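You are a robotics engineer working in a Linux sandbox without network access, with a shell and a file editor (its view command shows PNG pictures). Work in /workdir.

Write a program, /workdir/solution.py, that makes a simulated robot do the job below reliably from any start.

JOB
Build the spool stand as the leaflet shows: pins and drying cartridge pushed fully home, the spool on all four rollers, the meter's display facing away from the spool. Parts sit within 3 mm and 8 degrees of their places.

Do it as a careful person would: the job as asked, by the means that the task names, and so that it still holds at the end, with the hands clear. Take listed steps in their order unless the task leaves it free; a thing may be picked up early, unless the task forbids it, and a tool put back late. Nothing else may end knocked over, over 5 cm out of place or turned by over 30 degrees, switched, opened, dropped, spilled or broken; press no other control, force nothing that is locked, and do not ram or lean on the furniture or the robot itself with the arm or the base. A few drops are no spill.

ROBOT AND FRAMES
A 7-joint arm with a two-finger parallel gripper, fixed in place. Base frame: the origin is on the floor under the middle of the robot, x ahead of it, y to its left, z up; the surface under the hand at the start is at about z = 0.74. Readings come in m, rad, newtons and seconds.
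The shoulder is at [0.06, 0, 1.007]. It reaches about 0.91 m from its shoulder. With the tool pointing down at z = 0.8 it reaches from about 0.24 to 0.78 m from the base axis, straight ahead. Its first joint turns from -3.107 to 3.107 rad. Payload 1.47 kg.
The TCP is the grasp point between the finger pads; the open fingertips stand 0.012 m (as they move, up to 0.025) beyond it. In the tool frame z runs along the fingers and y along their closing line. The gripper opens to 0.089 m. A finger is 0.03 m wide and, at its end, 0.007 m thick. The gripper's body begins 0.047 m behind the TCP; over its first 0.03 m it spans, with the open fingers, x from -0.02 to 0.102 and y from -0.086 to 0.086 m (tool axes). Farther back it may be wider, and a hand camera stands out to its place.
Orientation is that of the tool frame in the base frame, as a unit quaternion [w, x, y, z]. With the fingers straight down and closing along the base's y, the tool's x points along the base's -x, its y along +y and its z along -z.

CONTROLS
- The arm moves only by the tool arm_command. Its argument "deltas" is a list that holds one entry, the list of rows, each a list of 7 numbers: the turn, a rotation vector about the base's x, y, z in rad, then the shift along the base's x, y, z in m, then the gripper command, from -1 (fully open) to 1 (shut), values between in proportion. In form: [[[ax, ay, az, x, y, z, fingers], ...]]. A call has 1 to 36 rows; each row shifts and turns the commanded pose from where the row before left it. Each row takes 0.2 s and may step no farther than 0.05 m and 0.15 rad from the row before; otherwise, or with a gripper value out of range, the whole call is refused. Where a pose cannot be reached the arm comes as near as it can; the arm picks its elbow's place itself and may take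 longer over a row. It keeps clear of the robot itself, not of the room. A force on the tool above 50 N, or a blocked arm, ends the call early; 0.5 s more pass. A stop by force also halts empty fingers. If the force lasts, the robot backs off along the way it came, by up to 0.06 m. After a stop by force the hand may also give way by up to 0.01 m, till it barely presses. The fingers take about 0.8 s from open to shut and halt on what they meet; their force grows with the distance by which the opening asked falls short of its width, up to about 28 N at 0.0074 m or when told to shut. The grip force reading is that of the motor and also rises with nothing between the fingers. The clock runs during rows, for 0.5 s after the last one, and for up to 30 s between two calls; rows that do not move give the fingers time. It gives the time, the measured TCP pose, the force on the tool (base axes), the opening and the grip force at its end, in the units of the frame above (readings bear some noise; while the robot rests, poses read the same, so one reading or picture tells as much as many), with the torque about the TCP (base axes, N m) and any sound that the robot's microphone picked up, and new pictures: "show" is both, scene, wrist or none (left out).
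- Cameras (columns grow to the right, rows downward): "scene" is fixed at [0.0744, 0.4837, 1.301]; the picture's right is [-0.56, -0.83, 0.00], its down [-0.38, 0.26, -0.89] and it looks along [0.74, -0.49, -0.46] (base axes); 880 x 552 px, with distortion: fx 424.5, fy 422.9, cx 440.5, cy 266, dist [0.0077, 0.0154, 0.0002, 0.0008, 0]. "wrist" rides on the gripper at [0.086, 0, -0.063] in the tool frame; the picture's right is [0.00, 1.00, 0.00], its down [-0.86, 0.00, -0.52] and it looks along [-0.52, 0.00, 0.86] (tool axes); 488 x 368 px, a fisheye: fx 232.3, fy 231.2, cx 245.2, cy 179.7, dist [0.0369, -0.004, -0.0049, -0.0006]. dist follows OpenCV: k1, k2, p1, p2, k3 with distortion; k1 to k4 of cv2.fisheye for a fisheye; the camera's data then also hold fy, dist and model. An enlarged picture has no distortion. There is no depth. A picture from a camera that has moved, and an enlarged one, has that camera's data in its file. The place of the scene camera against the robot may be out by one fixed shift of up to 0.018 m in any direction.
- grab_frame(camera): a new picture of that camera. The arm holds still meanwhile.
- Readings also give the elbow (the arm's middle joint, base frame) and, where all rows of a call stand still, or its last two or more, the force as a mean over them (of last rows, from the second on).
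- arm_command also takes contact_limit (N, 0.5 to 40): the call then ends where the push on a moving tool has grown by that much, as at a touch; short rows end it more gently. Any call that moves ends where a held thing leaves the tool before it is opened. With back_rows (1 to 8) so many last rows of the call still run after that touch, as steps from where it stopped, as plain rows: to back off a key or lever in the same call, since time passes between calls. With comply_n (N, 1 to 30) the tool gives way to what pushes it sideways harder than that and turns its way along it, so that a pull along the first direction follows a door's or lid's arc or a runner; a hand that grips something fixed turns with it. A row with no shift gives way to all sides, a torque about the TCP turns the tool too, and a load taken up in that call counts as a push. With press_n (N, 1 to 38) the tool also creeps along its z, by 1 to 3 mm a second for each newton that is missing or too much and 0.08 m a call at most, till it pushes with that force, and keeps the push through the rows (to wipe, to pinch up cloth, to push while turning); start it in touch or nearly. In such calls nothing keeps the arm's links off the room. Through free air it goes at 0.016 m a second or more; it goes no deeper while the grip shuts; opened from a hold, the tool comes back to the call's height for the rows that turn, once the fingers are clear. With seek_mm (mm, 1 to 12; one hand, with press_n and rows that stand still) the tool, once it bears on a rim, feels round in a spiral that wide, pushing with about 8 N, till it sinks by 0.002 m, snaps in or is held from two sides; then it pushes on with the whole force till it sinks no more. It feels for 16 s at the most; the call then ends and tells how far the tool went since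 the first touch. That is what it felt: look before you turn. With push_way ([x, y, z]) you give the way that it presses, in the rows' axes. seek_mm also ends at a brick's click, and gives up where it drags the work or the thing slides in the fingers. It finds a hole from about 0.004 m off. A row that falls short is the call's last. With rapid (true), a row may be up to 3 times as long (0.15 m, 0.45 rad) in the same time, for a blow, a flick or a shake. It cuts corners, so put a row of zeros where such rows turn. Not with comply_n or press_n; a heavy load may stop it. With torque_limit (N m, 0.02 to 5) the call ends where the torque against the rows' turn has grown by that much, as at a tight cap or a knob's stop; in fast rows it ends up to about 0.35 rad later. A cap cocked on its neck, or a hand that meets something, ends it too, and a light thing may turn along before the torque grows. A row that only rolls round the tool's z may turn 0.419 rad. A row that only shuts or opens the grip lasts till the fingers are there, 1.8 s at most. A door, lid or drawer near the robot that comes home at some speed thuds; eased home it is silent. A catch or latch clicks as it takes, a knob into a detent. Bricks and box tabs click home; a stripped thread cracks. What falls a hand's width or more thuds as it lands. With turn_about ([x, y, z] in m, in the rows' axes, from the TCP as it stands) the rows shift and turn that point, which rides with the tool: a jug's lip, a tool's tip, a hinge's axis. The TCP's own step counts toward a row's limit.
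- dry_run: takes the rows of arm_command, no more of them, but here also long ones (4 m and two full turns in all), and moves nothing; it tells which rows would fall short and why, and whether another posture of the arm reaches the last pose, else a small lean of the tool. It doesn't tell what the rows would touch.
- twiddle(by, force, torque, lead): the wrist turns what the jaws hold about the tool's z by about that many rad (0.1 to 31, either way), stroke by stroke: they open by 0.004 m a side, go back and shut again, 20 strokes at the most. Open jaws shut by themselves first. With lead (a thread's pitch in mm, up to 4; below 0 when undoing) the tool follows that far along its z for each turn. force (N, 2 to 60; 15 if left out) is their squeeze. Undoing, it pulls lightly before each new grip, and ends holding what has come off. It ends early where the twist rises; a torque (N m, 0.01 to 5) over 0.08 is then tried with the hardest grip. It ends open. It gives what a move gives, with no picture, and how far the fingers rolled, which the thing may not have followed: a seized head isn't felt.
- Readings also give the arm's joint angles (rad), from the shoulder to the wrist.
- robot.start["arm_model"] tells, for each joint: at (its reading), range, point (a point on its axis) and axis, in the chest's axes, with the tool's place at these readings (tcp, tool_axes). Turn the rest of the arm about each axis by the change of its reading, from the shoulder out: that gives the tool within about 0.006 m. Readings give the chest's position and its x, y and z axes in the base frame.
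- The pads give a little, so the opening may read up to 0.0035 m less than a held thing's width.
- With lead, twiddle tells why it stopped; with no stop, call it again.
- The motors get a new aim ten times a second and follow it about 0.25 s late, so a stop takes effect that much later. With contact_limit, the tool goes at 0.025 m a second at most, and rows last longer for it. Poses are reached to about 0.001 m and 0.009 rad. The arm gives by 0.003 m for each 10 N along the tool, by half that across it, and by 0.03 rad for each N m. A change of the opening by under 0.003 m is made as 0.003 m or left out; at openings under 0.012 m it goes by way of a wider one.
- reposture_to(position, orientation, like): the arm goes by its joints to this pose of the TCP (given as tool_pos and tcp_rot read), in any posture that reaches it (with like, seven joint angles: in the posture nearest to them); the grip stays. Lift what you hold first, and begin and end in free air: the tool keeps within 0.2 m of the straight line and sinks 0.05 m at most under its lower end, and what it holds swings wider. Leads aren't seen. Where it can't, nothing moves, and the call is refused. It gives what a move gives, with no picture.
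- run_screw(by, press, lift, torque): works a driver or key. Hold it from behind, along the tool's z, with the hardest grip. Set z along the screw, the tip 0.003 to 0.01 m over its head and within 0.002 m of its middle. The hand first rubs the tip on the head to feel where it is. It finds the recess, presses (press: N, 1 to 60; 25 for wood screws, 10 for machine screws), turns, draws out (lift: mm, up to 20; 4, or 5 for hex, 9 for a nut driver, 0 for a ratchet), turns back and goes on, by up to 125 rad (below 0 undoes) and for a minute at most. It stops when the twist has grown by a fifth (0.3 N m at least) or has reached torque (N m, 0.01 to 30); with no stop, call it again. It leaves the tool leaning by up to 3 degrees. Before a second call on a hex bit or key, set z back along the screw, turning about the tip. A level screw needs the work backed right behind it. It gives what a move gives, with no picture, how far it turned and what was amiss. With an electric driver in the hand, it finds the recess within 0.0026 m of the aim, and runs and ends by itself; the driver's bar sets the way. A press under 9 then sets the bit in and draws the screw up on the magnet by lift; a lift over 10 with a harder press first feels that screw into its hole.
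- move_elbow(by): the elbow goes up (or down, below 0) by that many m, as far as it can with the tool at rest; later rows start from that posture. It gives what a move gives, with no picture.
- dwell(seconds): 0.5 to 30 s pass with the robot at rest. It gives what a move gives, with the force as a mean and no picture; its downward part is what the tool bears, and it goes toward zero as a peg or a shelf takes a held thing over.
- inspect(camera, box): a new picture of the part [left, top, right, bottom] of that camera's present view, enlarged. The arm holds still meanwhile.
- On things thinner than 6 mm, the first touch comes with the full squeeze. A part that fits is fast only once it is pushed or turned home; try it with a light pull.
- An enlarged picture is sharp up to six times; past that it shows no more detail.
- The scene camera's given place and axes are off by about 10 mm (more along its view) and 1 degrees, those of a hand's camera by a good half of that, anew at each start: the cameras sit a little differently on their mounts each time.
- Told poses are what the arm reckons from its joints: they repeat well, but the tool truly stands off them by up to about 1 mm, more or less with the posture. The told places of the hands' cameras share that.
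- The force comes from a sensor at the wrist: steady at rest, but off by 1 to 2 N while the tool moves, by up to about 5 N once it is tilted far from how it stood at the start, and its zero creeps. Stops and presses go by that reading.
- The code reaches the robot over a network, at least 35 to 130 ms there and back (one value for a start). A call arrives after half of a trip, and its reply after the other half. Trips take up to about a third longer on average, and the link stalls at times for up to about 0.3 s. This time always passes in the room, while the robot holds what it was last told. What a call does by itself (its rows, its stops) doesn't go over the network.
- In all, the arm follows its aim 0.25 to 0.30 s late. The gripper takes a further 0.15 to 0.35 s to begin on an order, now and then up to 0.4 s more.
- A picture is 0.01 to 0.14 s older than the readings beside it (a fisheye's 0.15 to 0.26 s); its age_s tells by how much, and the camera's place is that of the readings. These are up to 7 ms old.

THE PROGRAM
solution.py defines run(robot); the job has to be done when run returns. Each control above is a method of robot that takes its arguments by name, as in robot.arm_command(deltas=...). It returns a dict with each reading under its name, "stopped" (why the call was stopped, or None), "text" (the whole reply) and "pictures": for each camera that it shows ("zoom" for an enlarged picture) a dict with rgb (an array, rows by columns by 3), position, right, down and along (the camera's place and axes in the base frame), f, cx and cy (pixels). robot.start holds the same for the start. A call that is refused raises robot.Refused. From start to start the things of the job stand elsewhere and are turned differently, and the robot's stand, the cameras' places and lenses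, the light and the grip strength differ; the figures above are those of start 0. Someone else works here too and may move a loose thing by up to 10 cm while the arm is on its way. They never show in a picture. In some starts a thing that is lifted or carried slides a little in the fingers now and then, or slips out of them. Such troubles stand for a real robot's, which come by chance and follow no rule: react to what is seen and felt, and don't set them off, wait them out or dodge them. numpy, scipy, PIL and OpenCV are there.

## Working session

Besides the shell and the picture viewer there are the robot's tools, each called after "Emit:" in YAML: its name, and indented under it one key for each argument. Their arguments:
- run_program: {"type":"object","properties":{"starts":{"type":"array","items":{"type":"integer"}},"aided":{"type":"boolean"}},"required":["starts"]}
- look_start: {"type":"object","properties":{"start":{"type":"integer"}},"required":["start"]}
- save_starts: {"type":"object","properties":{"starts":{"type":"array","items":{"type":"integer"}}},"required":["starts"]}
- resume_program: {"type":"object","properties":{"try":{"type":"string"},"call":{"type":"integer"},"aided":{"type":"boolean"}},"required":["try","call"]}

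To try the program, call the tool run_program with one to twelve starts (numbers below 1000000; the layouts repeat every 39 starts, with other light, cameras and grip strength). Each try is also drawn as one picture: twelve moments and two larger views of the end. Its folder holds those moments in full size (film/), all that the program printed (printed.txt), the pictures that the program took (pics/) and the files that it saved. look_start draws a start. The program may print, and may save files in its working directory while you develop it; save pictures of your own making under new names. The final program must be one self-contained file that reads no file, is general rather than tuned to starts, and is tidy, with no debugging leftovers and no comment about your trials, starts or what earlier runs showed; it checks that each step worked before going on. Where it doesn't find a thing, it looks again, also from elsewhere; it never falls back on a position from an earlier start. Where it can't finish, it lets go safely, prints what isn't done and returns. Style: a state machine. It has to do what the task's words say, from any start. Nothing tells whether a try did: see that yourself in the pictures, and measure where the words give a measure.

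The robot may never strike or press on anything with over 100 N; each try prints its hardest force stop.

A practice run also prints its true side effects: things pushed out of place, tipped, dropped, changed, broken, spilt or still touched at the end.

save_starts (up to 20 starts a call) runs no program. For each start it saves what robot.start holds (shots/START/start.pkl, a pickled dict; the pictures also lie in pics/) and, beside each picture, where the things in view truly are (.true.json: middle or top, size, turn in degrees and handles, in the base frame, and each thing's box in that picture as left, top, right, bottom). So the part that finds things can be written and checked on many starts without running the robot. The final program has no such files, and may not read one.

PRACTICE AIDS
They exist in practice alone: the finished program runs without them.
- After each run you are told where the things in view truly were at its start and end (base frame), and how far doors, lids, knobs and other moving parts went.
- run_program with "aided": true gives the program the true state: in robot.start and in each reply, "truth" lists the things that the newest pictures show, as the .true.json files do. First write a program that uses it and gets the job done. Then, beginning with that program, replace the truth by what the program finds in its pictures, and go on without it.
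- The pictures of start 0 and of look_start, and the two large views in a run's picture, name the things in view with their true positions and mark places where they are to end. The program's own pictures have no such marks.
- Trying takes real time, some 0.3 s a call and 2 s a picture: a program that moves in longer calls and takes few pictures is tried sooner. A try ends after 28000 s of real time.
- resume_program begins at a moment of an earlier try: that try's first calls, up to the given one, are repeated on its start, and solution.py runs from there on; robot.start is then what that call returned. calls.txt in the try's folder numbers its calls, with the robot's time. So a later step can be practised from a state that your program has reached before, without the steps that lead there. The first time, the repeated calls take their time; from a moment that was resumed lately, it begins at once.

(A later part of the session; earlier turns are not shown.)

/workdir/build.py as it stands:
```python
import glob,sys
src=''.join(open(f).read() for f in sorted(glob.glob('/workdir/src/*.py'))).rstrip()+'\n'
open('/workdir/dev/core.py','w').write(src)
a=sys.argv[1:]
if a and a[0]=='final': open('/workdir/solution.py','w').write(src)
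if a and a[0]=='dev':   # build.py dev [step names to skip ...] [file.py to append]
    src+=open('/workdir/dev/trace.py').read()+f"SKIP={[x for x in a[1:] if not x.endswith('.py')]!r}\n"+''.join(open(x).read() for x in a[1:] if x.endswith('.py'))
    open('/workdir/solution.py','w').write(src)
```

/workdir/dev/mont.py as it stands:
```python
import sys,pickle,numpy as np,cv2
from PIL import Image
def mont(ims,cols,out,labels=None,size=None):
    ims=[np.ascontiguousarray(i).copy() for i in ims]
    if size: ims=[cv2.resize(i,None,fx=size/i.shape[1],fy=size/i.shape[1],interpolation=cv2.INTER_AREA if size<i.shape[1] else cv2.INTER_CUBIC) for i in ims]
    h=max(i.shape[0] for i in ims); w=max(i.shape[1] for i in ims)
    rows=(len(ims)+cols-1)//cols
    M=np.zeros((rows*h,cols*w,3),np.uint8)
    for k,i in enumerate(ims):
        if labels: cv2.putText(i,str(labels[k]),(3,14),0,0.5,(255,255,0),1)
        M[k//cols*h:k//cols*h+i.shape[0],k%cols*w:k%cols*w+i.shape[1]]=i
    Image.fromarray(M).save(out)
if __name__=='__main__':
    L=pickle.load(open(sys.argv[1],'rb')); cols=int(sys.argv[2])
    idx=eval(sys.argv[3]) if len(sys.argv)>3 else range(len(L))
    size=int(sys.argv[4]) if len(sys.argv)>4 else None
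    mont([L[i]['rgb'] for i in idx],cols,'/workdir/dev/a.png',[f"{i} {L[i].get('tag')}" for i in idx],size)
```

```bash
cd /workdir; cat src/h_job.py
```

```text
# ---------------------------------------------------------------- the job

HOVER = 0.025


class Job:
    """A state machine: each state is a method that returns the next one."""

    def __init__(self, robot):
        self.arm = Arm(robot)
        self.eyes = Eyes(self.arm)
        self.world = World(self.arm.chain)
        self.step = self.thing = self.grip = self.target = self.held = self.short = None
        self.tries = Counter()

    def run(self):
        state = self.locate
        while state:
            state = self.perform(state)

    def perform(self, state):
        try:
            return state()
        except self.arm.robot.Refused as refusal:
            print(f"The robot refused a call: {refusal}")
            self.arm.aim = self.arm.tool
            if not self.again("refusal", 3):
                return self.report
            return self.locate if self.world.table is None else self.survey

    def again(self, what, most):
        """Counts an attempt at something within the present step; tells whether it is still allowed."""
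        key = (what, self.step and self.step.name)
        self.tries[key] += 1
        return self.tries[key] <= most

    @property
    def kind(self):
        return self.step.kind

    @property
    def way(self):
        """The direction in which the present part goes into its seat."""
        return self.world.goal(self.step)[:3, 0] if self.kind.pushed else -Z

    # ------------------------------------------------------------ moving and looking

    def travel(self, goal):
        arm = self.arm
        load = None if self.held is None else (self.kind.shape, self.held)
        path = None if goal is None else self.world.route(arm.aim, arm.joints[6], goal, arm.opening, load)
        if path is None or not arm.move(*path[:-1]):
            return False
        arm.raise_elbow()
        distance, turned = apart(arm.tool, path[-2])
        if distance > 0.0018 or turned > 0.03:
            arm.aim = arm.tool
        return max(distance, turned) < 0.04 and (max(apart(arm.aim, goal)) < MM or arm.move(goal, contact_limit=8))

    def face(self, point, distance, yaws=(0, -1, 1, -2, 2), suits=lambda eye: True):
        """Aims the camera at a point, from a side (yaws count from straight out) with a free line of sight."""
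        poses = [viewpoint(point, heading(point) + yaw, tilt, distance) for yaw in yaws for tilt in (0, 0.26, 0.52, 0.78)]
        poses = [T for T in poses if suits(eye := apply(T, MOUNT[:3, 3])) and not self.world.hides(point, eye)]
        return self.travel(self.world.cheapest(poses, self.arm.opening, lambda T: np.zeros(3))[0])

    def overviews(self, middle, turns):
        """Pictures of the table from high up, round about a point."""
        views = []
        radius = norm(middle[:2])
        outward = math.atan((radius - max(0.47, radius - 0.14)) / 0.46)
        for yaw in heading(middle) + np.array(turns):
            point = np.array([radius * math.cos(yaw), radius * math.sin(yaw), TABLE])
            if self.travel(viewpoint(point, yaw, 0.54 + outward, 0.46 / math.cos(outward))):
                views.append(self.eyes.frame())
        return views

    def carried(self, view):
        return [] if self.held is None else [(self.kind.shape, view.tool @ self.held)]

    def sight_base(self, view, reach=0.008):
        """Brings the base's pose up to date from a picture, if it is still about where it was."""
        world = self.world
        fit = best_fit([view], BASE, fan(flat(world.base), 2, 2), spread([4, 4, 0.5], [0.15, 0.15, 1.5]), reach,
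                       world.built()[1:] + self.carried(view), keep=2)
        if fit.score > GOOD_FIT:
            world.base = fit.T
        return fit.score > GOOD_FIT

    def sight_fitted(self, view, step):
        """The pose of a step's part from a picture, if it is in its seat or on the way in; else None."""
        kind, goal = step.kind, self.world.goal(step)
        way = goal[:3, 0] if kind.pushed else -Z
        guesses = [moved(goal, -way * short) for short in np.arange(0, kind.entry, 0.006)]
        slack = [4, kind.play, kind.play] if kind.pushed else [kind.play, kind.play, 3]
        fit = best_fit([view], kind.shape, guesses, doubt(kind, goal, slack, 1.5, goal[:3, :3]), 0.004,
                       self.world.built(step) + self.carried(view), keep=2)
        return kind.like(fit.T, goal) if fit.score > GOOD_FIT else None

    def sight_held(self, view):
        """Brings the held part's pose in the hand up to date from a picture; it may have slid between the pads."""
        kind, T, axes = self.kind, view.tool @ self.held, view.tool[:3, :3]
        others = self.world.built()
        fit = best_fit([view], kind.shape, [T], doubt(kind, T, [0.7, 0.3, 1.2], [0.7, 1, 0.7], axes), 0.002, others)
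        loose = doubt(kind, T, [6, 0.5, 6], [1.5, 8, 1.5], axes)
        for half, step, reach in ((4, 2, 0.004), (48, 6, 0.02)):
            if fit.sharp < 0.8:
                slid = best_fit([view], kind.shape, fan(T, half, step, axes[:, 1]), loose, reach, others, keep=4)
                fit = slid if slid.score > fit.score + 0.08 else fit
        if fit.score > GOOD_FIT:
            self.held = inv(view.tool) @ kind.like(fit.T, T)
        return fit.score > GOOD_FIT

    def sight_seat(self, view):
        """Brings up to date what the present part is fitted to: the base, or for the cartridge the spool."""
        if self.kind is not CARTRIDGE:
            return self.sight_base(view)
        T = self.sight_fitted(view, STEPS[-2])
        if T is not None:
            self.world.seated["spool"] = inv(self.world.base) @ T
        return T is not None

    def seat_view(self, margin):
        part = self.arm.tool @ self.held if self.held is not None else self.world.goal(self.step)
        ends = part[:3, 3], self.world.goal(self.step)[:3, 3]
        return self.eyes.zoom(np.mean(ends, axis=0), self.kind.shape.radius + margin + norm(ends[1] - ends[0]) / 2)

    def holding(self):
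        return -0.0018 < self.arm.opening - self.grip.width < 0.003

    def tool_short_of_seat(self, distance):
        goal = self.kind.like(self.world.goal(self.step), self.arm.aim @ self.held)
        return moved(goal @ inv(self.held), -self.way * distance)

    def way_left(self):
        """How far the held part still is from its seat, along its way in."""
        return (self.world.goal(self.step)[:3, 3] - apply(self.arm.tool, self.held[:3, 3])) @ self.way

    # ------------------------------------------------------------ states: finding things

    def locate(self):
        """Rises into the working posture and looks for the base."""
        arm, world = self.arm, self.world
        views = [View(p, table_gain(p["rgb"], self.eyes.gain)) for p in arm.robot.start["pictures"].values()]
        patches = [(area, *point) for view in views for point, area in blobs(view, [BLUE], 15) if area > 3000]
        middle = np.array(max(patches)[1:]) if patches else arm.tool[:3, 3]
        middle = np.r_[unit(middle[:2]) * np.clip(norm(middle[:2]), 0.45, 0.7), TABLE]
        high = viewpoint(np.r_[unit(middle[:2]) * 0.47, TABLE], heading(middle), 0.54, 0.46)
        arm.reposture(high, arm.chain.solve(high))
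        for yaw in (0, -0.6, 0.6, -1.2, 1.2):
            world.base = find_base(self.overviews(middle, [yaw]), [])
            if world.base is not None:
                return self.calibrate
        return self.give_up

    def calibrate(self):
        """Views the base from several sides to learn how the camera sits on the hand."""
        middle = self.world.base[:3, 3] + Z * 0.02
        views = [self.eyes.zoom(middle, 0.14) for yaw in (-2, -0.7, 0.7, 2) if self.face(middle, 0.3, [yaw])]
        base = self.eyes.calibrate(views, self.world.base)
        if base is None:
            return self.locate if self.again("calibrate", 3) else self.give_up
        self.world.base = base
        return self.survey

    def survey(self):
        """Looks over the whole table: finds the base again, and every part that is still to be fitted."""
        world = self.world
        if not self.again("survey", 6):
            return self.give_up
        wide = self.tries["survey", self.step and self.step.name] > 2
        views = self.overviews(world.base[:3, 3], (0.9, 0.45, 0, -0.45, -0.9) if wide else (0.5, 0, -0.5))
        base = find_base(views, self.carried(views[0])) if views else None
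        if base is None or (table := map_table(views)) is None:
            return self.survey
        world.table, world.bare_spots, leaflet = table
        world.leaflet = world.leaflet if leaflet is None else leaflet
        if apart(base, world.base)[0] > 0.006 or apart(base, world.base)[1] > 0.04:
            world.base, middle = base, base[:3, 3] + Z * 0.02
            if self.face(middle, 0.33):
                self.sight_base(self.eyes.zoom(middle, 0.14), 0.02)
        for kind in KINDS:
            self.take_stock(kind, views)
        return self.choose if self.held is None else self.carry

    def take_stock(self, kind, views):
        """Forgets the parts of a kind that are gone from their places, and looks closely at new ones."""
        world = self.world
        screens = [] if world.leaflet is None else [(LEAFLET, world.leaflet)]
        spots = [(point, view) for view in views for point, area in blobs(view, kind.tones, kind.stored.height)
                 if kind.areas[0] < area < kind.areas[1] and world.over_table(point, -0.02)
                 and view.shows(point[None], screens + self.carried(view))[0]]
        near = 0.01 + 0.6 * kind.shape.radius
        world.loose = [thing for thing in world.loose if thing.kind is not kind
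                       or any(norm((point - thing.T[:3, 3])[:2]) < near for point, _ in spots)]
        wanted = sum(step.kind is kind and step.name not in world.seated for step in STEPS)
        wanted -= self.held is not None and self.kind is kind
        tried = []
        for point, view in sorted(spots, key=lambda spot: (-sum(norm(p - spot[0]) < near for p, _ in spots),
                                                           norm(spot[0] - spot[1].eye))):
            parts = world.built()[1:] + [(thing.kind.shape, thing.T) for thing in world.loose]
            if sum(thing.kind is kind for thing in world.loose) >= wanted or len(tried) > wanted + 3:
                break
            if all(norm(point - p) > near for p in tried) and view.shows(point[None], parts)[0]:
                tried.append(point)
                self.examine(kind, point)

    def examine(self, kind, point):
        """Looks closely for a part near a point, and notes it if it is there."""
        world = self.world
        if not self.face(point, 0.24 + kind.shape.radius):
            return
        views = [self.eyes.zoom(point, 0.025 + 1.3 * kind.shape.radius)]
        floors = [TABLE] + [TABLE + PLATE_Z * MM] * world.over_base(point)
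        thing = identify(views, kind, point, floors, world.built() + self.carried(views[0]))
        if thing and kind is METER:
            point, face = thing.T[:3, 3], thing.T[:3, 1]
            if not self.face(point, 0.22, np.arange(-2.8, 2.9, 0.4), lambda eye: abs(unit(eye - point) @ face) > 0.48):
                return
            views.append(self.eyes.zoom(point, 0.04))
            thing = identify(views, kind, point, floors, world.built())
            if thing and not display_agrees(views[1], thing.T):
                thing.T = thing.T @ level((0, 0, 0), math.pi)
        if thing and all(apart(thing.T, T)[0] > 0.008 for shape, T in world.solids() if shape is kind.shape):
            world.loose.append(thing)

    # ------------------------------------------------------------ states: taking a part

    def choose(self):
        """Takes up the leaflet's next step, and picks the part and the grip for it."""
        world = self.world
        self.step = next((step for step in STEPS if step.name not in world.seated), None)
        if self.step is None:
            return self.review if self.again("review", 2) else self.park
        goal = world.goal(self.step)
        things = [thing for thing in world.loose if thing.kind is self.kind]
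        entered = [thing for thing in things if world.partly_in(self.step, thing.T)]
        if entered and self.kind.pushed:
            world.loose.remove(entered[0])
            return self.check
        plans = [(*world.grasping(thing, goal), thing) for thing in things]
        if not plans or min(plan[2] for plan in plans) == math.inf:
            world.loose = [thing for thing in world.loose if thing not in things]
            return self.survey
        self.grip, self.target, _, self.thing = min(plans, key=lambda plan: plan[2] + apart(plan[3].T, goal)[0])
        return self.reach

    def reach(self):
        """Goes to just short of the part and looks at it again."""
        arm, thing = self.arm, self.thing
        arm.set_opening(self.grip.opening)
        if not self.again("reach", 10):
            return self.give_up
        if self.travel(backed(self.target, STAND_OFF)):
            view = self.eyes.zoom(thing.T[:3, 3], 0.012 + 1.2 * thing.kind.shape.radius)
            fit = refit([view], thing, self.world.built(), 0.012)
            if fit.score > GOOD_FIT:
                T = thing.kind.like(fit.T, thing.T)
                distance, turned = apart(T, thing.T)
                self.target, thing.T = T @ inv(thing.T) @ self.target, T
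                return self.grasp if distance < 0.005 and turned < 0.08 else self.choose
        self.world.loose.remove(thing)
        return self.survey

    def grasp(self):
        """Closes on the part and lifts it out."""
        arm, thing = self.arm, self.thing
        self.world.loose.remove(thing)
        arm.move(backed(self.target, STAND_OFF - 0.005), self.target, step=0.015, contact_limit=4)
        if apart(arm.tool, self.target)[0] < 0.003:
            arm.set_opening(self.grip.width - 0.003)
            if self.holding():
                self.held = inv(self.target) @ thing.T
                self.world.empty_holders += thing.holder()
                arm.shift(Z * 0.04, step=0.01)
                return self.carry
            arm.set_opening(self.grip.opening)
        arm.move(backed(arm.aim, STAND_OFF), step=0.015)
        return self.survey

    def lost(self):
        """The part has left the fingers: looks for it."""
        print(f"The {self.kind.name} slipped out of the fingers.")
        self.held = None
        self.arm.set_opening(self.grip.opening)
        self.arm.shift(Z * 0.03)
        return self.survey

    # ------------------------------------------------------------ states: fitting a part

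    def carry(self):
        """Brings the part over its seat and looks at both."""
        kind, world = self.kind, self.world
        if not self.holding():
            return self.lost
        if not self.again("carry", 8):
            return self.give_up
        home = world.placing(kind, world.goal(self.step), self.held, self.grip.opening)[0]
        if home is None:
            return self.set_down
        arrived = self.travel(moved(home, Z * HOVER - self.way * (kind.entry + 0.008 * kind.pushed)))
        if not self.holding():
            return self.lost
        if not arrived:
            return self.survey
        view = self.seat_view(0.05)
        if not self.sight_held(view):
            return self.set_down if self.holding() else self.lost
        return self.align if self.sight_seat(view) else self.survey

    def align(self):
        """Holds the part just before its seat and measures both once more."""
        self.arm.move(self.tool_short_of_seat(self.kind.entry + 0.005), step=0.015, contact_limit=5)
        if not self.holding():
            return self.lost
        view = self.seat_view(0.02)
        if self.sight_held(view) and self.sight_seat(view):
            return self.slide_in if self.kind.pushed else self.lower_in
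        self.arm.shift(Z * HOVER)
        return self.carry

    def lower_in(self):
        """Lowers the part into its seat; where it stops on the rim, feels round for the opening."""
        arm, kind = self.arm, self.kind
        arm.move(self.tool_short_of_seat(kind.entry + 0.002), step=0.002)
        for _ in range(2):
            if self.way_left() > 0.0015:
                arm.move(self.tool_short_of_seat(-0.002), step=0.0015, contact_limit=4)
        if self.way_left() > kind.entry - 0.003 and self.holding():
            arm.seek(-Z, 6, 3)
        for force in (4, 12):
            if 0.0015 < self.way_left() < kind.entry - 0.003:
                arm.shift(-Z * (self.way_left() + 0.002 + force * 0.0003), step=0.002, contact_limit=force)
        if not self.holding():
            return self.lost
        view = self.seat_view(0.02)
        self.sight_seat(view)
        self.sight_held(view)
        if self.way_left() < 0.0025:
            return self.release
        arm.shift(Z * (kind.entry + HOVER - self.way_left()), step=0.01)
        return self.carry

    def slide_in(self):
        """Pushes the part in from the side in stages, watching that what takes it is not pushed away.

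        The first push is aimed a hair away from the base's middle, the way the base would yield.
        """
        arm, kind = self.arm, self.kind
        aside = self.world.base[:3, 1] * 0.008 * self.step.seat[1, 3]
        arm.move(moved(self.tool_short_of_seat(kind.entry + 0.002), aside))
        left = kind.entry
        for share in (0.22, 0.38, 0.3, 0.3):
            stage = max(left - share * kind.entry, -0.0005)
            arm.move(moved(self.tool_short_of_seat(stage), aside), step=0.004, contact_limit=6)
            if not self.holding():
                return self.lost
            view = self.seat_view(0.02)
            self.sight_seat(view)
            self.sight_held(view)
            left, aside = self.way_left(), 0
            if left < 0.001 or left > stage + 0.003:
                break
        if left < kind.entry / 2:
            return self.release
        arm.shift(-self.way * (kind.entry - left + 0.008), step=0.005)
        return self.carry

    def release(self):
        arm = self.arm
        arm.set_opening(self.grip.opening)
        self.held = None
        arm.move(backed(arm.aim, 0.015), backed(arm.aim, STAND_OFF), step=0.015)
        return self.check

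    def check(self):
        """Looks, from more sides if need be, whether the part sits where it belongs."""
        world, kind, step = self.world, self.kind, self.step
        T = None
        for yaws in (None, (0, -1, 1), (-2, 2)):
            if T is None and (yaws is None or self.face(world.goal(step)[:3, 3], 0.2 + kind.shape.radius, yaws)):
                world.seated[step.name] = inv(world.base) @ world.goal(step)
                view = self.seat_view(0.02)
                if self.sight_seat(view):
                    T = self.sight_fitted(view, step)
                del world.seated[step.name]
        if T is None or not self.again("check", 8):
            return self.survey
        goal = world.goal(step)
        distance, turned = apart(T, goal)
        self.short = max(0.0, (goal - T)[:3, 3] @ self.way)
        if kind.pushed and world.partly_in(step, T):
            if self.again("first press", 1) or (self.short > 0.001 and self.again("press", 2)):
                return self.press_home
        if distance < 0.0025 and turned < 0.1:
            world.seated[step.name] = inv(world.base) @ T
            print(f"Fitted: {step.name}, {distance / MM:.1f} mm and {math.degrees(turned):.1f} degrees off.")
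        else:
            world.loose.append(Thing(kind, T))
        return self.choose

    def press_home(self):
        """Squeezes the part and what takes it between the fingers, so that nothing else is pushed along."""
        arm, kind, way = self.arm, self.kind, self.way
        width, short, goal = kind.squeezes[0].width, self.short, self.world.goal(self.step)
        opening = min(WIDEST, width + short + 0.007)
        T = self.world.cheapest([moved(goal @ grip.T, -way * short / 2) for grip in kind.squeezes], opening)[0]
        arm.set_opening(opening)
        if T is not None and self.travel(backed(T, STAND_OFF)):
            if arm.move(T, step=0.005, contact_limit=4):
                for left in np.arange(short - 0.002, 0, -0.003):
                    arm.move(moved(T, way * (short - left) / 2))
                    arm.set_opening(width + left + 0.002)
                arm.move(moved(T, way * short / 2))
                arm.set_opening(0)
                arm.set_opening(arm.opening + 0.007)
            arm.move(backed(arm.aim, STAND_OFF), step=0.015)
        return self.check

    def set_down(self):
        """Lays the part on the table so that it can be taken anew."""
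        world, goal = self.world, self.world.goal(self.step)
        ways = world.layings(self.kind, self.held, self.grip.opening)
        T = next((T for thing, T in itertools.islice(ways, 30) if world.grasping(thing, goal)[2] < REGRASP), None)
        return self.survey if T is not None and self.again("set down", 3) and self.lay(T) else self.give_up

    def lay(self, T):
        """Lowers the held part at a tool pose until it touches, and lets go."""
        arm = self.arm
        if not self.travel(moved(T, Z * 0.02)) and self.holding():
            return False
        if self.holding():
            arm.shift(-Z * 0.035, step=0.002, contact_limit=3)
        self.release()
        return True

    # ------------------------------------------------------------ states: ending

    def review(self):
        """Looks at the finished stand from several sides, and takes up again any step that no view confirms."""
        world, doubted = self.world, list(STEPS)
        middle = apply(world.base, [0, 0, 0.06])
        for yaw in (0, -1, 1, -2, 2, -2.6, 2.6):
            if doubted and self.face(middle, 0.3, [yaw]) and self.sight_base(view := self.eyes.zoom(middle, 0.15)):
                poses = [(step, self.sight_fitted(view, step)) for step in doubted]
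                doubted = [step for step, T in poses if T is None or apart(T, world.goal(step))[0] > 0.003]
        for step in doubted:
            del world.seated[step.name]
        return self.choose if doubted else self.park

    def give_up(self):
        """Lays down what the hand still holds."""
        if self.held is not None:
            ways = itertools.islice(self.world.layings(self.kind, self.held, self.grip.opening), 4)
            if not any(self.lay(T) for _, T in ways):
                self.lay(moved(self.arm.aim, -Z * 0.02))
        return self.park

    def park(self):
        """Takes the hand up and away."""
        self.arm.shift(Z * np.clip(1.0 - self.arm.aim[2, 3], 0, 0.15))
        return self.report

    def report(self):
        missing = [step.name for step in STEPS if step.name not in self.world.seated]
        print("Not done: " + ", ".join(missing) + "." if missing else "The spool stand is built.")


def run(robot):
    Job(robot).run()
```

```bash
cd /workdir; python3 build.py dev; python3 -c "import solution"; cat dev/tr.sh dev/rv.py dev/ed.py
```

```text
#!/bin/bash
# tr.sh [run prefix|-] [from-regex] [to-regex]
if [ "$1" = "-" ] || [ -z "$1" ]; then d=$(ls -d /workdir/runs/* | tail -1); else d=$(ls -d /workdir/runs/$1* | head -1); fi
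awk -v a="${2:-.}" -v b="${3:-ZZZZ}" 'f&&$0~b{exit} $0~a{f=1} f' $d/trace.txt | sed -E 's/ q3 [-0-9.]+//; s/ cpu[0-9]+ real[0-9]+//; s/ +/ /g; s/\[ /[/g; s/ \]/]/g' | cut -c1-${W:-260}
import sys,pickle,glob
sys.path.insert(0,'/workdir/dev')
from core import *
from mont import mont
np.set_printoptions(suppress=True,precision=2,linewidth=170)
def show(T): return f"{np.round(T[:3,3]*1e3,1)} {np.round(Rotation.from_matrix(T[:3,:3]).as_euler('xyz',True),1)}"
def P(x,y,z,rx=0,ry=0,rz=0): return pose(Rotation.from_euler('xyz',[rx,ry,rz],True).as_matrix(),np.array([x,y,z])*MM)
class Run:
    def __init__(s,r):
        s.d=sorted(glob.glob('/workdir/runs/*'))[-1] if r=='-' else glob.glob('/workdir/runs/%s*'%r)[0]
        s.L=pickle.load(open(s.d+'/views.pkl','rb'))
    def at(s,i):
        c,n,p,g,m,r=s.L[i]; p=dict(p); p['rgb']=cv2.imdecode(p['rgb'],1); return View(p,g,m,r)
    def idx(s,k): return max(i for i,e in enumerate(s.L) if e[1]<=k)
    def view(s,k): return s.at(s.idx(k))
def draw(v,shape,T,others=(),k=3,crop=True):
    im=cv2.resize(np.clip(v.rgb,0,255).astype(np.uint8),None,fx=k,fy=k,interpolation=cv2.INTER_CUBIC); o=Outline(v,shape,T,others)
    u=(o.pixels+.5)*k-.5
    for p,b in zip(u,o.outer): cv2.circle(im,tuple(np.round(p*16).astype(int).tolist()),16,(255,0,255) if b else (0,255,255),-1,cv2.LINE_AA,4)
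    if crop:
        c=(u.min(0)+u.max(0))/2; h=int((u.max(0)-u.min(0)).max()*.6); im=cv2.getRectSubPix(im,(2*h,2*h),tuple(c.tolist()))
    return im
def snap(run,c,name=None):
    S,st=pickle.load(open(Run(run).d+'/snaps.pkl','rb')); s=[v for k,v in S.items() if k[0]==c and name in(None,k[1])][0]
    K={k.name:k for k in KINDS}; w=World(Chain(st))
    for k in('base','leaflet','table','bare_spots','seated'): setattr(w,k,s[k])
    w.loose=[Thing(K[n],*r) for n,*r in s['loose']]; w.empty_holders=[(K[n].holder,T) for n,T in s['empty']]
    return w,s
def sub(p,a,b):
    p='/workdir/'+p; s=open(p).read(); assert a in s,(p,a); open(p,'w').write(s.replace(a,b))
def cut(p,a,b,new):
    p='/workdir/'+p; s=open(p).read(); i=s.index(a); j=s.index(b,i) if b else len(s); open(p,'w').write(s[:i]+new+s[j:])
A,B,C,D,E,F,G,H=['src/'+n+'.py' for n in 'a_geometry b_shapes c_vision d_arm e_parts f_world g_eyes h_job'.split()]
```

Emit:
run_program:
  starts: [0,5,14,32]

```text
start 0: the program ran to its end; ended at 558 s after 305 calls; force stops 0; side effects: ss pin right0 on the floor; picture: runs/024_start0/film.png
truly, at the start (base frame, m): roller stand base middle [0.468, -0.073, 0.766], turned -93.0 degrees; orange roller middle [0.33, 0.058, 0.764], turned 1.0 degrees; yellow axle pin middle [0.329, 0.127, 0.764], turned 91.0 degrees; orange roller middle [0.386, 0.058, 0.764], turned 1.0 degrees; yellow axle pin middle [0.385, 0.127, 0.764], turned 91.0 degrees; orange roller middle [0.331, -0.196, 0.764], turned 2.0 degrees; yellow axle pin middle [0.333, -0.265, 0.764], turned 92.0 degrees; orange roller middle [0.387, -0.194, 0.764], turned 2.0 degrees; yellow axle pin middle [0.389, -0.263, 0.764], turned 92.0 degrees; small red spool middle [0.6,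 0.188, 0.828], turned -91.0 degrees; white drying cartridge middle [0.505, -0.227, 0.776], turned 73.0 degrees; green filament guide middle [0.441, -0.385, 0.782], turned -79.0 degrees; damp meter middle [0.6, -0.402, 0.756], turned -148.0 degrees; roller holder middle [0.358, 0.098, 0.751], turned -89.0 degrees; cartridge rest middle [0.506, -0.223, 0.748], turned -107.0 degrees; spool chock middle [0.6, 0.188, 0.756], turned -88.0 degrees
truly, at the end (base frame, m): roller stand base middle [0.471, -0.076, 0.766], turned -94.0 degrees; orange roller middle [0.537, -0.061, 0.783], turned -5.0 degrees; yellow axle pin middle [0.538, -0.054, 0.784], turned -4.0 degrees; orange roller middle [0.458, -0.055, 0.783], turned -5.0 degrees; yellow axle pin middle [0.458, -0.048, 0.784], turned -4.0 degrees; orange roller middle [0.535, -0.101, 0.783], turned -4.0 degrees; yellow axle pin middle [0.569, -0.156, 0.007], turned 92.0 degrees; orange roller middle [0.455, -0.095, 0.783], turned -4.0 degrees; yellow axle pin middle [0.454, -0.102, 0.784], turned 175.0 degrees; small red spool middle [0.6, 0.188, 0.828], turned -91.0 degrees; white drying cartridge middle [0.505, -0.227, 0.776], turned 73.0 degrees; green filament guide middle [0.441, -0.385, 0.782], turned -79.0 degrees; damp meter middle [0.6, -0.402, 0.756], turned -148.0 degrees; guide holder middle [0.412, -0.391, 0.746], turned -79.0 degrees; roller holder middle [0.36, -0.235, 0.751], turned -88.0 degrees
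Fitted: roller 1, 0.3 mm and 0.1 degrees off.
Fitted: roller 2, 0.6 mm and 0.2 degrees off.
Fitted: roller 3, 0.3 mm and 0.1 degrees off.
Fitted: roller 4, 0.5 mm and 0.2 degrees off.
Fitted: pin 1, 0.0 mm and 0.2 degrees off.
Fitted: pin 2, 0.0 mm and 0.0 degrees off.
Fitted: pin 3, 0.0 mm and 0.2 degrees off.
The pin slipped out of the fingers.
Not done: pin 4, guide, meter, spool, cartridge.

start 5: the program ran to its end; ended at 568 s after 294 calls; force stops 0; side effects: none; picture: runs/024_start5/film.png
truly, at the start (base frame, m): roller stand base middle [0.471, 0.445, 0.766], turned 47.0 degrees; orange roller middle [0.304, 0.328, 0.764], turned 71.0 degrees; yellow axle pin middle [0.239, 0.351, 0.764], turned 160.0 degrees; orange roller middle [0.323, 0.38, 0.764], turned 71.0 degrees; yellow axle pin middle [0.258, 0.404, 0.764], turned 160.0 degrees; orange roller middle [0.446, 0.194, 0.764], turned 21.0 degrees; yellow axle pin middle [0.472, 0.13, 0.764], turned 112.0 degrees; orange roller middle [0.498, 0.215, 0.764], turned 21.0 degrees; yellow axle pin middle [0.524, 0.151, 0.764], turned 112.0 degrees; small red spool middle [0.325, 0.577, 0.828], turned -21.0 degrees; white drying cartridge middle [0.645, 0.316, 0.776], turned 170.0 degrees; green filament guide middle [0.59, 0.017, 0.782], turned -58.0 degrees; damp meter middle [0.709, 0.16, 0.756], turned 35.0 degrees; roller holder middle [0.487, 0.167, 0.751], turned -68.0 degrees; guide holder middle [0.565, 0.002, 0.746], turned -58.0 degrees; roller holder middle [0.276, 0.367, 0.751], turned -20.0 degrees
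truly, at the end (base frame, m): roller stand base middle [0.47, 0.447, 0.766], turned 47.0 degrees; orange roller middle [0.495, 0.452, 0.783], turned 137.0 degrees; yellow axle pin middle [0.5, 0.457, 0.784], turned -43.0 degrees; orange roller middle [0.467, 0.423, 0.783], turned 137.0 degrees; yellow axle pin middle [0.463, 0.417, 0.784], turned -43.0 degrees; orange roller middle [0.437, 0.507, 0.783], turned 137.0 degrees; yellow axle pin middle [0.425, 0.311, 0.747], turned -130.0 degrees; orange roller middle [0.409, 0.477, 0.783], turned -43.0 degrees; yellow axle pin middle [0.404, 0.472, 0.784], turned -43.0 degrees; small red spool middle [0.325, 0.577, 0.828], turned -21.0 degrees; white drying cartridge middle [0.645, 0.316, 0.776], turned 170.0 degrees; green filament guide middle [0.59, 0.017, 0.782], turned -58.0 degrees; roller holder middle [0.276, 0.368, 0.751], turned -20.0 degrees; roller holder middle [0.487, 0.167, 0.751], turned -68.0 degrees; cartridge rest middle [0.641, 0.317, 0.748], turned -10.0 degrees; spool chock middle [0.325, 0.577, 0.756], turned -19.0 degrees
Fitted: roller 1, 0.5 mm and 0.1 degrees off.
Fitted: roller 2, 0.5 mm and 0.2 degrees off.
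Fitted: roller 3, 0.5 mm and 0.0 degrees off.
Fitted: roller 4, 0.5 mm and 0.0 degrees off.
Fitted: pin 1, 0.1 mm and 0.2 degrees off.
Fitted: pin 2, 0.1 mm and 0.3 degrees off.
Fitted: pin 3, 0.1 mm and 0.3 degrees off.
Not done: pin 4, guide, meter, spool, cartridge.

start 14: the program ran to its end; ended at 670 s after 346 calls; force stops 0; side effects: none; picture: runs/024_start14/film.png
truly, at the start (base frame, m): roller stand base middle [0.387, 0.56, 0.766], turned 140.0 degrees; orange roller middle [0.136, 0.61, 0.764], turned 47.0 degrees; yellow axle pin middle [0.085, 0.657, 0.764], turned 137.0 degrees; orange roller middle [0.174, 0.651, 0.764], turned 47.0 degrees; yellow axle pin middle [0.123, 0.698, 0.764], turned 137.0 degrees; orange roller middle [0.366, 0.334, 0.764], turned 49.0 degrees; yellow axle pin middle [0.418, 0.289, 0.764], turned 140.0 degrees; orange roller middle [0.402, 0.377, 0.764], turned 49.0 degrees; yellow axle pin middle [0.454, 0.332, 0.764], turned 140.0 degrees; small red spool middle [0.229, 0.765, 0.828], turned -51.0 degrees; white drying cartridge middle [0.573, 0.516, 0.776], turned 138.0 degrees; green filament guide middle [0.634, 0.372, 0.782], turned -27.0 degrees; damp meter middle [0.517, 0.364, 0.756], turned 45.0 degrees; roller holder middle [0.414, 0.329, 0.751], turned -40.0 degrees; guide holder middle [0.621, 0.345, 0.746], turned -27.0 degrees; cartridge rest middle [0.569, 0.519, 0.748], turned -42.0 degrees
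truly, at the end (base frame, m): roller stand base middle [0.386, 0.561, 0.766], turned 140.0 degrees; orange roller middle [0.381, 0.585, 0.783], turned -122.0 degrees; yellow axle pin middle [0.375, 0.59, 0.784], turned -131.0 degrees; orange roller middle [0.359, 0.498, 0.783], turned 50.0 degrees; yellow axle pin middle [0.365, 0.494, 0.784], turned -130.0 degrees; orange roller middle [0.329, 0.524, 0.783], turned -130.0 degrees; yellow axle pin middle [0.323, 0.529, 0.784], turned -130.0 degrees; orange roller middle [0.411, 0.559, 0.783], turned -131.0 degrees; yellow axle pin middle [0.416, 0.555, 0.784], turned -130.0 degrees; small red spool middle [0.229, 0.765, 0.828], turned -51.0 degrees; white drying cartridge middle [0.573, 0.516, 0.776], turned 138.0 degrees; green filament guide middle [0.459, 0.6, 0.789], turned -40.0 degrees; damp meter middle [0.279, 0.4, 0.756], turned 0.0 degrees; roller holder middle [0.414, 0.329, 0.751], turned -41.0 degrees; roller holder middle [0.125, 0.657, 0.751], turned -43.0 degrees; cartridge rest middle [0.569, 0.519, 0.748], turned -42.0 degrees
Fitted: roller 1, 0.5 mm and 0.3 degrees off.
Fitted: roller 2, 0.1 mm and 0.3 degrees off.
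The roller slipped out of the fingers.
Fitted: roller 3, 0.3 mm and 0.2 degrees off.
Fitted: roller 4, 0.5 mm and 0.1 degrees off.
Fitted: pin 1, 0.0 mm and 0.1 degrees off.
Fitted: pin 2, 0.0 mm and 0.3 degrees off.
Fitted: pin 3, 0.0 mm and 0.1 degrees off.
Fitted: pin 4, 0.0 mm and 0.3 degrees off.
Fitted: guide, 0.6 mm and 0.4 degrees off.
Not done: meter, spool, cartridge.

start 32: the program ran to its end; ended at 614 s after 346 calls; force stops 0; side effects: none; picture: runs/024_start32/film.png
truly, at the start (base frame, m): roller stand base middle [0.342, 0.512, 0.766], turned -53.0 degrees; orange roller middle [0.121, 0.557, 0.764], turned 46.0 degrees; yellow axle pin middle [0.072, 0.605, 0.764], turned 135.0 degrees; orange roller middle [0.161, 0.597, 0.764], turned 46.0 degrees; yellow axle pin middle [0.111, 0.645, 0.764], turned 135.0 degrees; orange roller middle [0.442, 0.374, 0.764], turned 16.0 degrees; yellow axle pin middle [0.461, 0.308, 0.764], turned 106.0 degrees; orange roller middle [0.496, 0.39, 0.764], turned 16.0 degrees; yellow axle pin middle [0.515, 0.323, 0.764], turned 106.0 degrees; small red spool middle [0.31, 0.769, 0.828], turned -46.0 degrees; white drying cartridge middle [0.607, 0.47, 0.776], turned 111.0 degrees; green filament guide middle [0.558, 0.217, 0.782], turned -17.0 degrees; damp meter middle [0.256, 0.398, 0.756], turned -22.0 degrees; roller holder middle [0.48, 0.343, 0.751], turned -74.0 degrees; guide holder middle [0.549, 0.189, 0.746], turned -17.0 degrees; cartridge rest middle [0.605, 0.475, 0.748], turned -69.0 degrees
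truly, at the end (base frame, m): roller stand base middle [0.342, 0.513, 0.766], turned -52.0 degrees; orange roller middle [0.318, 0.521, 0.783], turned -142.0 degrees; yellow axle pin middle [0.314, 0.526, 0.784], turned 38.0 degrees; orange roller middle [0.381, 0.57, 0.783], turned 36.0 degrees; yellow axle pin middle [0.377, 0.575, 0.784], turned -142.0 degrees; small red spool middle [0.361, 0.53, 0.855], turned -142.0 degrees; white drying cartridge middle [0.369, 0.521, 0.854], turned -56.0 degrees; green filament guide middle [0.263, 0.49, 0.789], turned 128.0 degrees; damp meter middle [0.299, 0.444, 0.768], turned -52.0 degrees; spool chock middle [0.31, 0.769, 0.756], turned -44.0 degrees; roller holder middle [0.113, 0.606, 0.751], turned -45.0 degrees; roller holder middle [0.481, 0.344, 0.751], turned -74.0 degrees; cartridge rest middle [0.605, 0.475, 0.748], turned -69.0 degrees; leaflet middle [0.685, 0.675, 0.873], turned -34.0 degrees
Fitted: roller 1, 0.5 mm and 0.1 degrees off.
Fitted: roller 2, 0.5 mm and 0.3 degrees off.
Fitted: roller 3, 0.3 mm and 0.2 degrees off.
Fitted: roller 4, 0.3 mm and 0.1 degrees off.
Fitted: pin 1, 0.1 mm and 0.2 degrees off.
Fitted: pin 2, 0.1 mm and 0.2 degrees off.
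Fitted: pin 3, 0.1 mm and 0.3 degrees off.
Fitted: pin 4, 0.2 mm and 0.1 degrees off.
Fitted: guide, 0.5 mm and 0.6 degrees off.
Fitted: meter, 0.3 mm and 0.4 degrees off.
Fitted: spool, 0.7 mm and 0.2 degrees off.
Fitted: cartridge, 0.2 mm and 0.1 degrees off.
The spool stand is built.
```

```bash
cd /workdir; W=200 dev/tr.sh 024_start0 "choose pin 3" | head -70
```

```text
== choose pin 3 c217
== reach pin 4 c217
 c218 t422 1 [538.5 -54.3 861.9] e [0.2 -0.7 -0.1] 6 F [-0.6, -0.1, -0.6] w28.3/0 q7 -0.1 
 c219 t425 13 [334. -290.1 862.] e [-0.3 -0.7 0.] 5 F [-0.4, -0.5, -0.4] w28.3/0 q7 0.8 
 c220 t427 2 [334.2 -290.1 832.4] e [-0.1 -0.7 -0.3] 3 F [-0.4, -0.4, -0.2] w28.3/0 q7 0.7 
 #122 refit pin [333.4 -265.5 763.3] [0. -0. 92.2] d [0.1 -0.1 -0.2 -0. 0. -73.7] m1.46 s0.99 c1.00 seen1.00 = 1.49
== grasp pin 4 c221
 c222 t430 6 [334.2 -290.1 782.] e [-0.1 -0.6 -0.5] 6 F [-0.6, -0.2, -0.3] w28.3/0 q7 0.6 
 c223 t432 1 [334.2 -290. 782.] e [-0.1 -0.5 -0.5] 6 F [-0.4, -0.1, -0.4] w16.1/16 q7 0.6 
 c224 t434 6 [334.9 -290.2 822.4] e [0.6 -0.7 -0.1] 5 F [-0.5, -0.3, -0.5] w12.7/0 q7 0.7 STOP stopped in row 6: the held thing left the tool; the commanded pose is now the measured one
 slip pic 123 None
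 slip pic 124 None
 slip pic 125 None
 slip pic 126 None
== carry pin 4 c228 held [-24. 0. 19.3] [-180. -0. 180.]
== lost pin 4 c228 held [-24. 0. 19.3] [-180. -0. 180.]
 c229 t436 1 [334.8 -290.1 822.3] e [0.5 -0.6 -0.2] 5 F [-0.5, -0.4, -0.7] w27.6/0 q7 0.7 heard: thud
 c230 t437 2 [334.4 -289.6 852.8] e [0.1 -0.1 0.3] 5 F [-0.5, -0.3, -0.4] w27.6/0 q7 0.8 
== survey pin 4 c230
 c231 t443 26 [408.1 143.4 1100.7] e [0.6 -0.3 0.3] 5 F [-0.2, -0.4, 0.0] w27.6/0 q7 0.1 
 c233 t445 9 [427. -70.6 1099.9] e [0.5 -1.4 -0.5] 7 F [-0.1, -0.7, -0.2] w27.6/0 q7 0.1 
 c235 t448 9 [341.6 -266.3 1100.2] e [0.5 -1.1 -0.2] 9 F [0.1, -0.9, -0.7] w27.6/0 q7 0.2 
 c237 t450 2 [341. -265.1 1100.] e [-0.1 0.1 -0.4] 7 F [0.0, -1.2, -0.7] w27.6/0 q7 0.1 
 #127 find_base base [471.9 -77.2 740.] [0. -0. -94.2] d [10.6 10.8 -0. -0.3 -0.2 31.5] m1.32 s0.66 c0.89 seen1.00 = 1.11
 leaflet [730. 50. 740.] [0. 0. -90.]
== choose pin 4 c238
== survey pin 4 c238
 c239 t456 14 [407.1 144. 1099.9] e [-0.4 0.3 -0.5] 6 F [-0.5, -0.3, -0.2] w27.6/0 q7 -0.0 
 c241 t458 9 [426.5 -69.7 1100.3] e [0. -0.5 -0.1] 8 F [-0.1, -0.8, -0.4] w27.6/0 q7 0.0 
 c243 t461 9 [340.8 -265.3 1100.3] e [-0.3 -0.1 -0.1] 8 F [0.0, -1.0, -0.7] w27.6/0 q7 0.1 
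 c245 t463 2 [341.4 -265.6 1100.4] e [0.3 -0.4 0.] 6 F [0.0, -0.9, -0.7] w27.6/0 q7 0.1 
 #131 find_base base [471.7 -77.4 740.] [-0. -0. -93.8] d [10.7 10.8 0. -0.2 0.2 -67.1] m0.96 s0.70 c0.89 seen1.00 = 1.14
 leaflet [730. 50. 740.] [0. 0. -92.]
== choose pin 4 c246
== survey pin 4 c246
 c247 t470 18 [319.2 291.4 1100.1] e [-0.1 0.4 -0.3] 8 F [-0.4, -0.2, -0.1] w27.6/0 q7 -0.1 
 c249 t472 2 [319.2 290.8 1101.3] e [-0.1 -0.2 0.9] 9 F [-0.4, -0.1, -0.2] w27.6/0 q7 -0.0 
 c251 t474 8 [413.9 122.8 1101.] e [-0.2 -0.4 0.6] 4 F [0.0, -0.3, -0.3] w27.6/0 q7 0.0 
 c253 t477 8 [426.6 -68.9 1100.5] e [0.1 0.3 0.1] 9 F [-0.1, -0.5, -0.8] w27.6/0 q7 0.1 
 c255 t479 8 [353.8 -248.3 1101.2] e [-0.1 -0.5 0.8] 9 F [0.1, -1.0, -0.8] w27.6/0 q7 0.1 
 c257 t481 2 [354. -247.6 1100.1] e [0.1 0.2 -0.3] 4 F [0.2, -0.9, -0.9] w27.6/0 q7 0.0 
 c259 t484 8 [210.6 -377.4 1100.5] e [-0.3 -0.3 0.1] 8 F [0.2, -1.0, -1.1] w27.6/0 q7 0.2 
 c261 t486 2 [211.1 -377.3 1100.4] e [0.2 -0.2 0.] 6 F [0.1, -1.0, -1.0] w27.6/0 q7 0.0 
 #135 find_base base [472. -77.3 739.9] [0. -0. -94.2] d [9.2 9.7 -0.1 -0. -0.1 32.3] m1.28 s0.64 c0.92 seen1.00 = 1.10
 leaflet [730. 50. 740.] [0. 0. -90.]
== choose pin 4 c262
== survey pin 4 c262
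 c263 t495 24 [319.2 291.1 1099.6] e [-0.1 0.1 -0.8] 2 F [-0.5, 0.3, 0.2] w27.6/0 q7 -0.0 
 c265 t497 8 [414. 122.5 1100.6] e [-0.1 -0.7 0.2] 4 F [-0.1, -0.5, -0.1] w27.6/0 q7 0.0 
 c267 t499 8 [426.6 -70.2 1100.7] e [0.1 -1. 0.3] 6 F [0.0, -0.5, -0.6] w27.6/0 q7 0.1 
 c269 t502 8 [353.3 -248.3 1100.1] e [-0.6 -0.5 -0.3] 7 F [0.0, -0.8, -0.8] w27.6/0 q7 0.1 
 c271 t504 2 [354.4 -247.4 1101.] e [0.5 0.4 0.6] 9 F [0.3, -0.6, -0.9] w27.6/0 q7 0.0 
 c273 t506 8 [211.1 -377.2 1100.6] e [0.2 -0.1 0.2] 5 F [-0.1, -0.8, -1.2] w27.6/0 q7 0.2 
 c275 t509 2 [211.5 -377. 1100.5] e [0.6 0.1 0.1] 7 F [0.0, -0.9, -1.2] w27.6/0 q7 0.0 
 #141 find_base base [471.8 -77.2 740.1] [-0. -0. -93.8] d [9.1 9.6 0.1 -0.1 0.1 -66.7] m0.95 s0.64 c0.92 seen1.00 = 1.10
 leaflet [730. 50. 740.] [0. 0. -90.]
== choose pin 4 c276
== survey pin 4 c276
 c277 t517 24 [319.7 291.4 1100.8] e [0.4 0.4 0.4] 4 F [-0.3, 0.0, 0.2] w27.6/0 q7 -0.0 
 c279 t520 8 [413.9 122.3 1100.9] e [-0.2 -0.9 0.5] 4 F [-0.3, -0.2, -0.2] w27.6/0 q7 0.0 
 c281 t522 8 [426.3 -69.9 1100.5] e [-0.2 -0.7 0.1] 5 F [0.0, -0.6, -0.5] w27.6/0 q7 0.1 
 c283 t524 8 [353.4 -248.5 1101.3] e [-0.5 -0.7 0.9] 5 F [0.2, -0.9, -0.5] w27.6/0 q7 0.1 
 c285 t527 2 [353.7 -248. 1099.7] e [-0.2 -0.2 -0.7] 7 F [0.2, -0.5, -0.7] w27.6/0 q7 0.0 
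 c287 t529 8 [210.8 -377.4 1100.3] e [-0.1 -0.3 -0.1] 3 F [0.1, -0.6, -1.0] w27.6/0 q7 0.2 
 c289 t531 2 [210.9 -376.9 1100.4] e [0. 0.2 0.] 2 F [0.2, -0.8, -0.9] w27.6/0 q7 0.0 
 #147 find_base base [472.1 -77.1 739.9] [-0. -0. -93.7] d [9.4 9.9 -0.1 -0. 0.4 -64.4] m0.98 s0.62 c0.91 seen1.00 = 1.08
 leaflet [730. 50. 740.] [0. 0. -90.]
== choose pin 4 c290
== survey pin 4 c290
 c291 t540 24 [319.3 291.4 1099.8] e [-0. 0.4 -0.6] 5 F [-0.3, 0.1, 0.1] w27.6/0 q7 -0.0 
```

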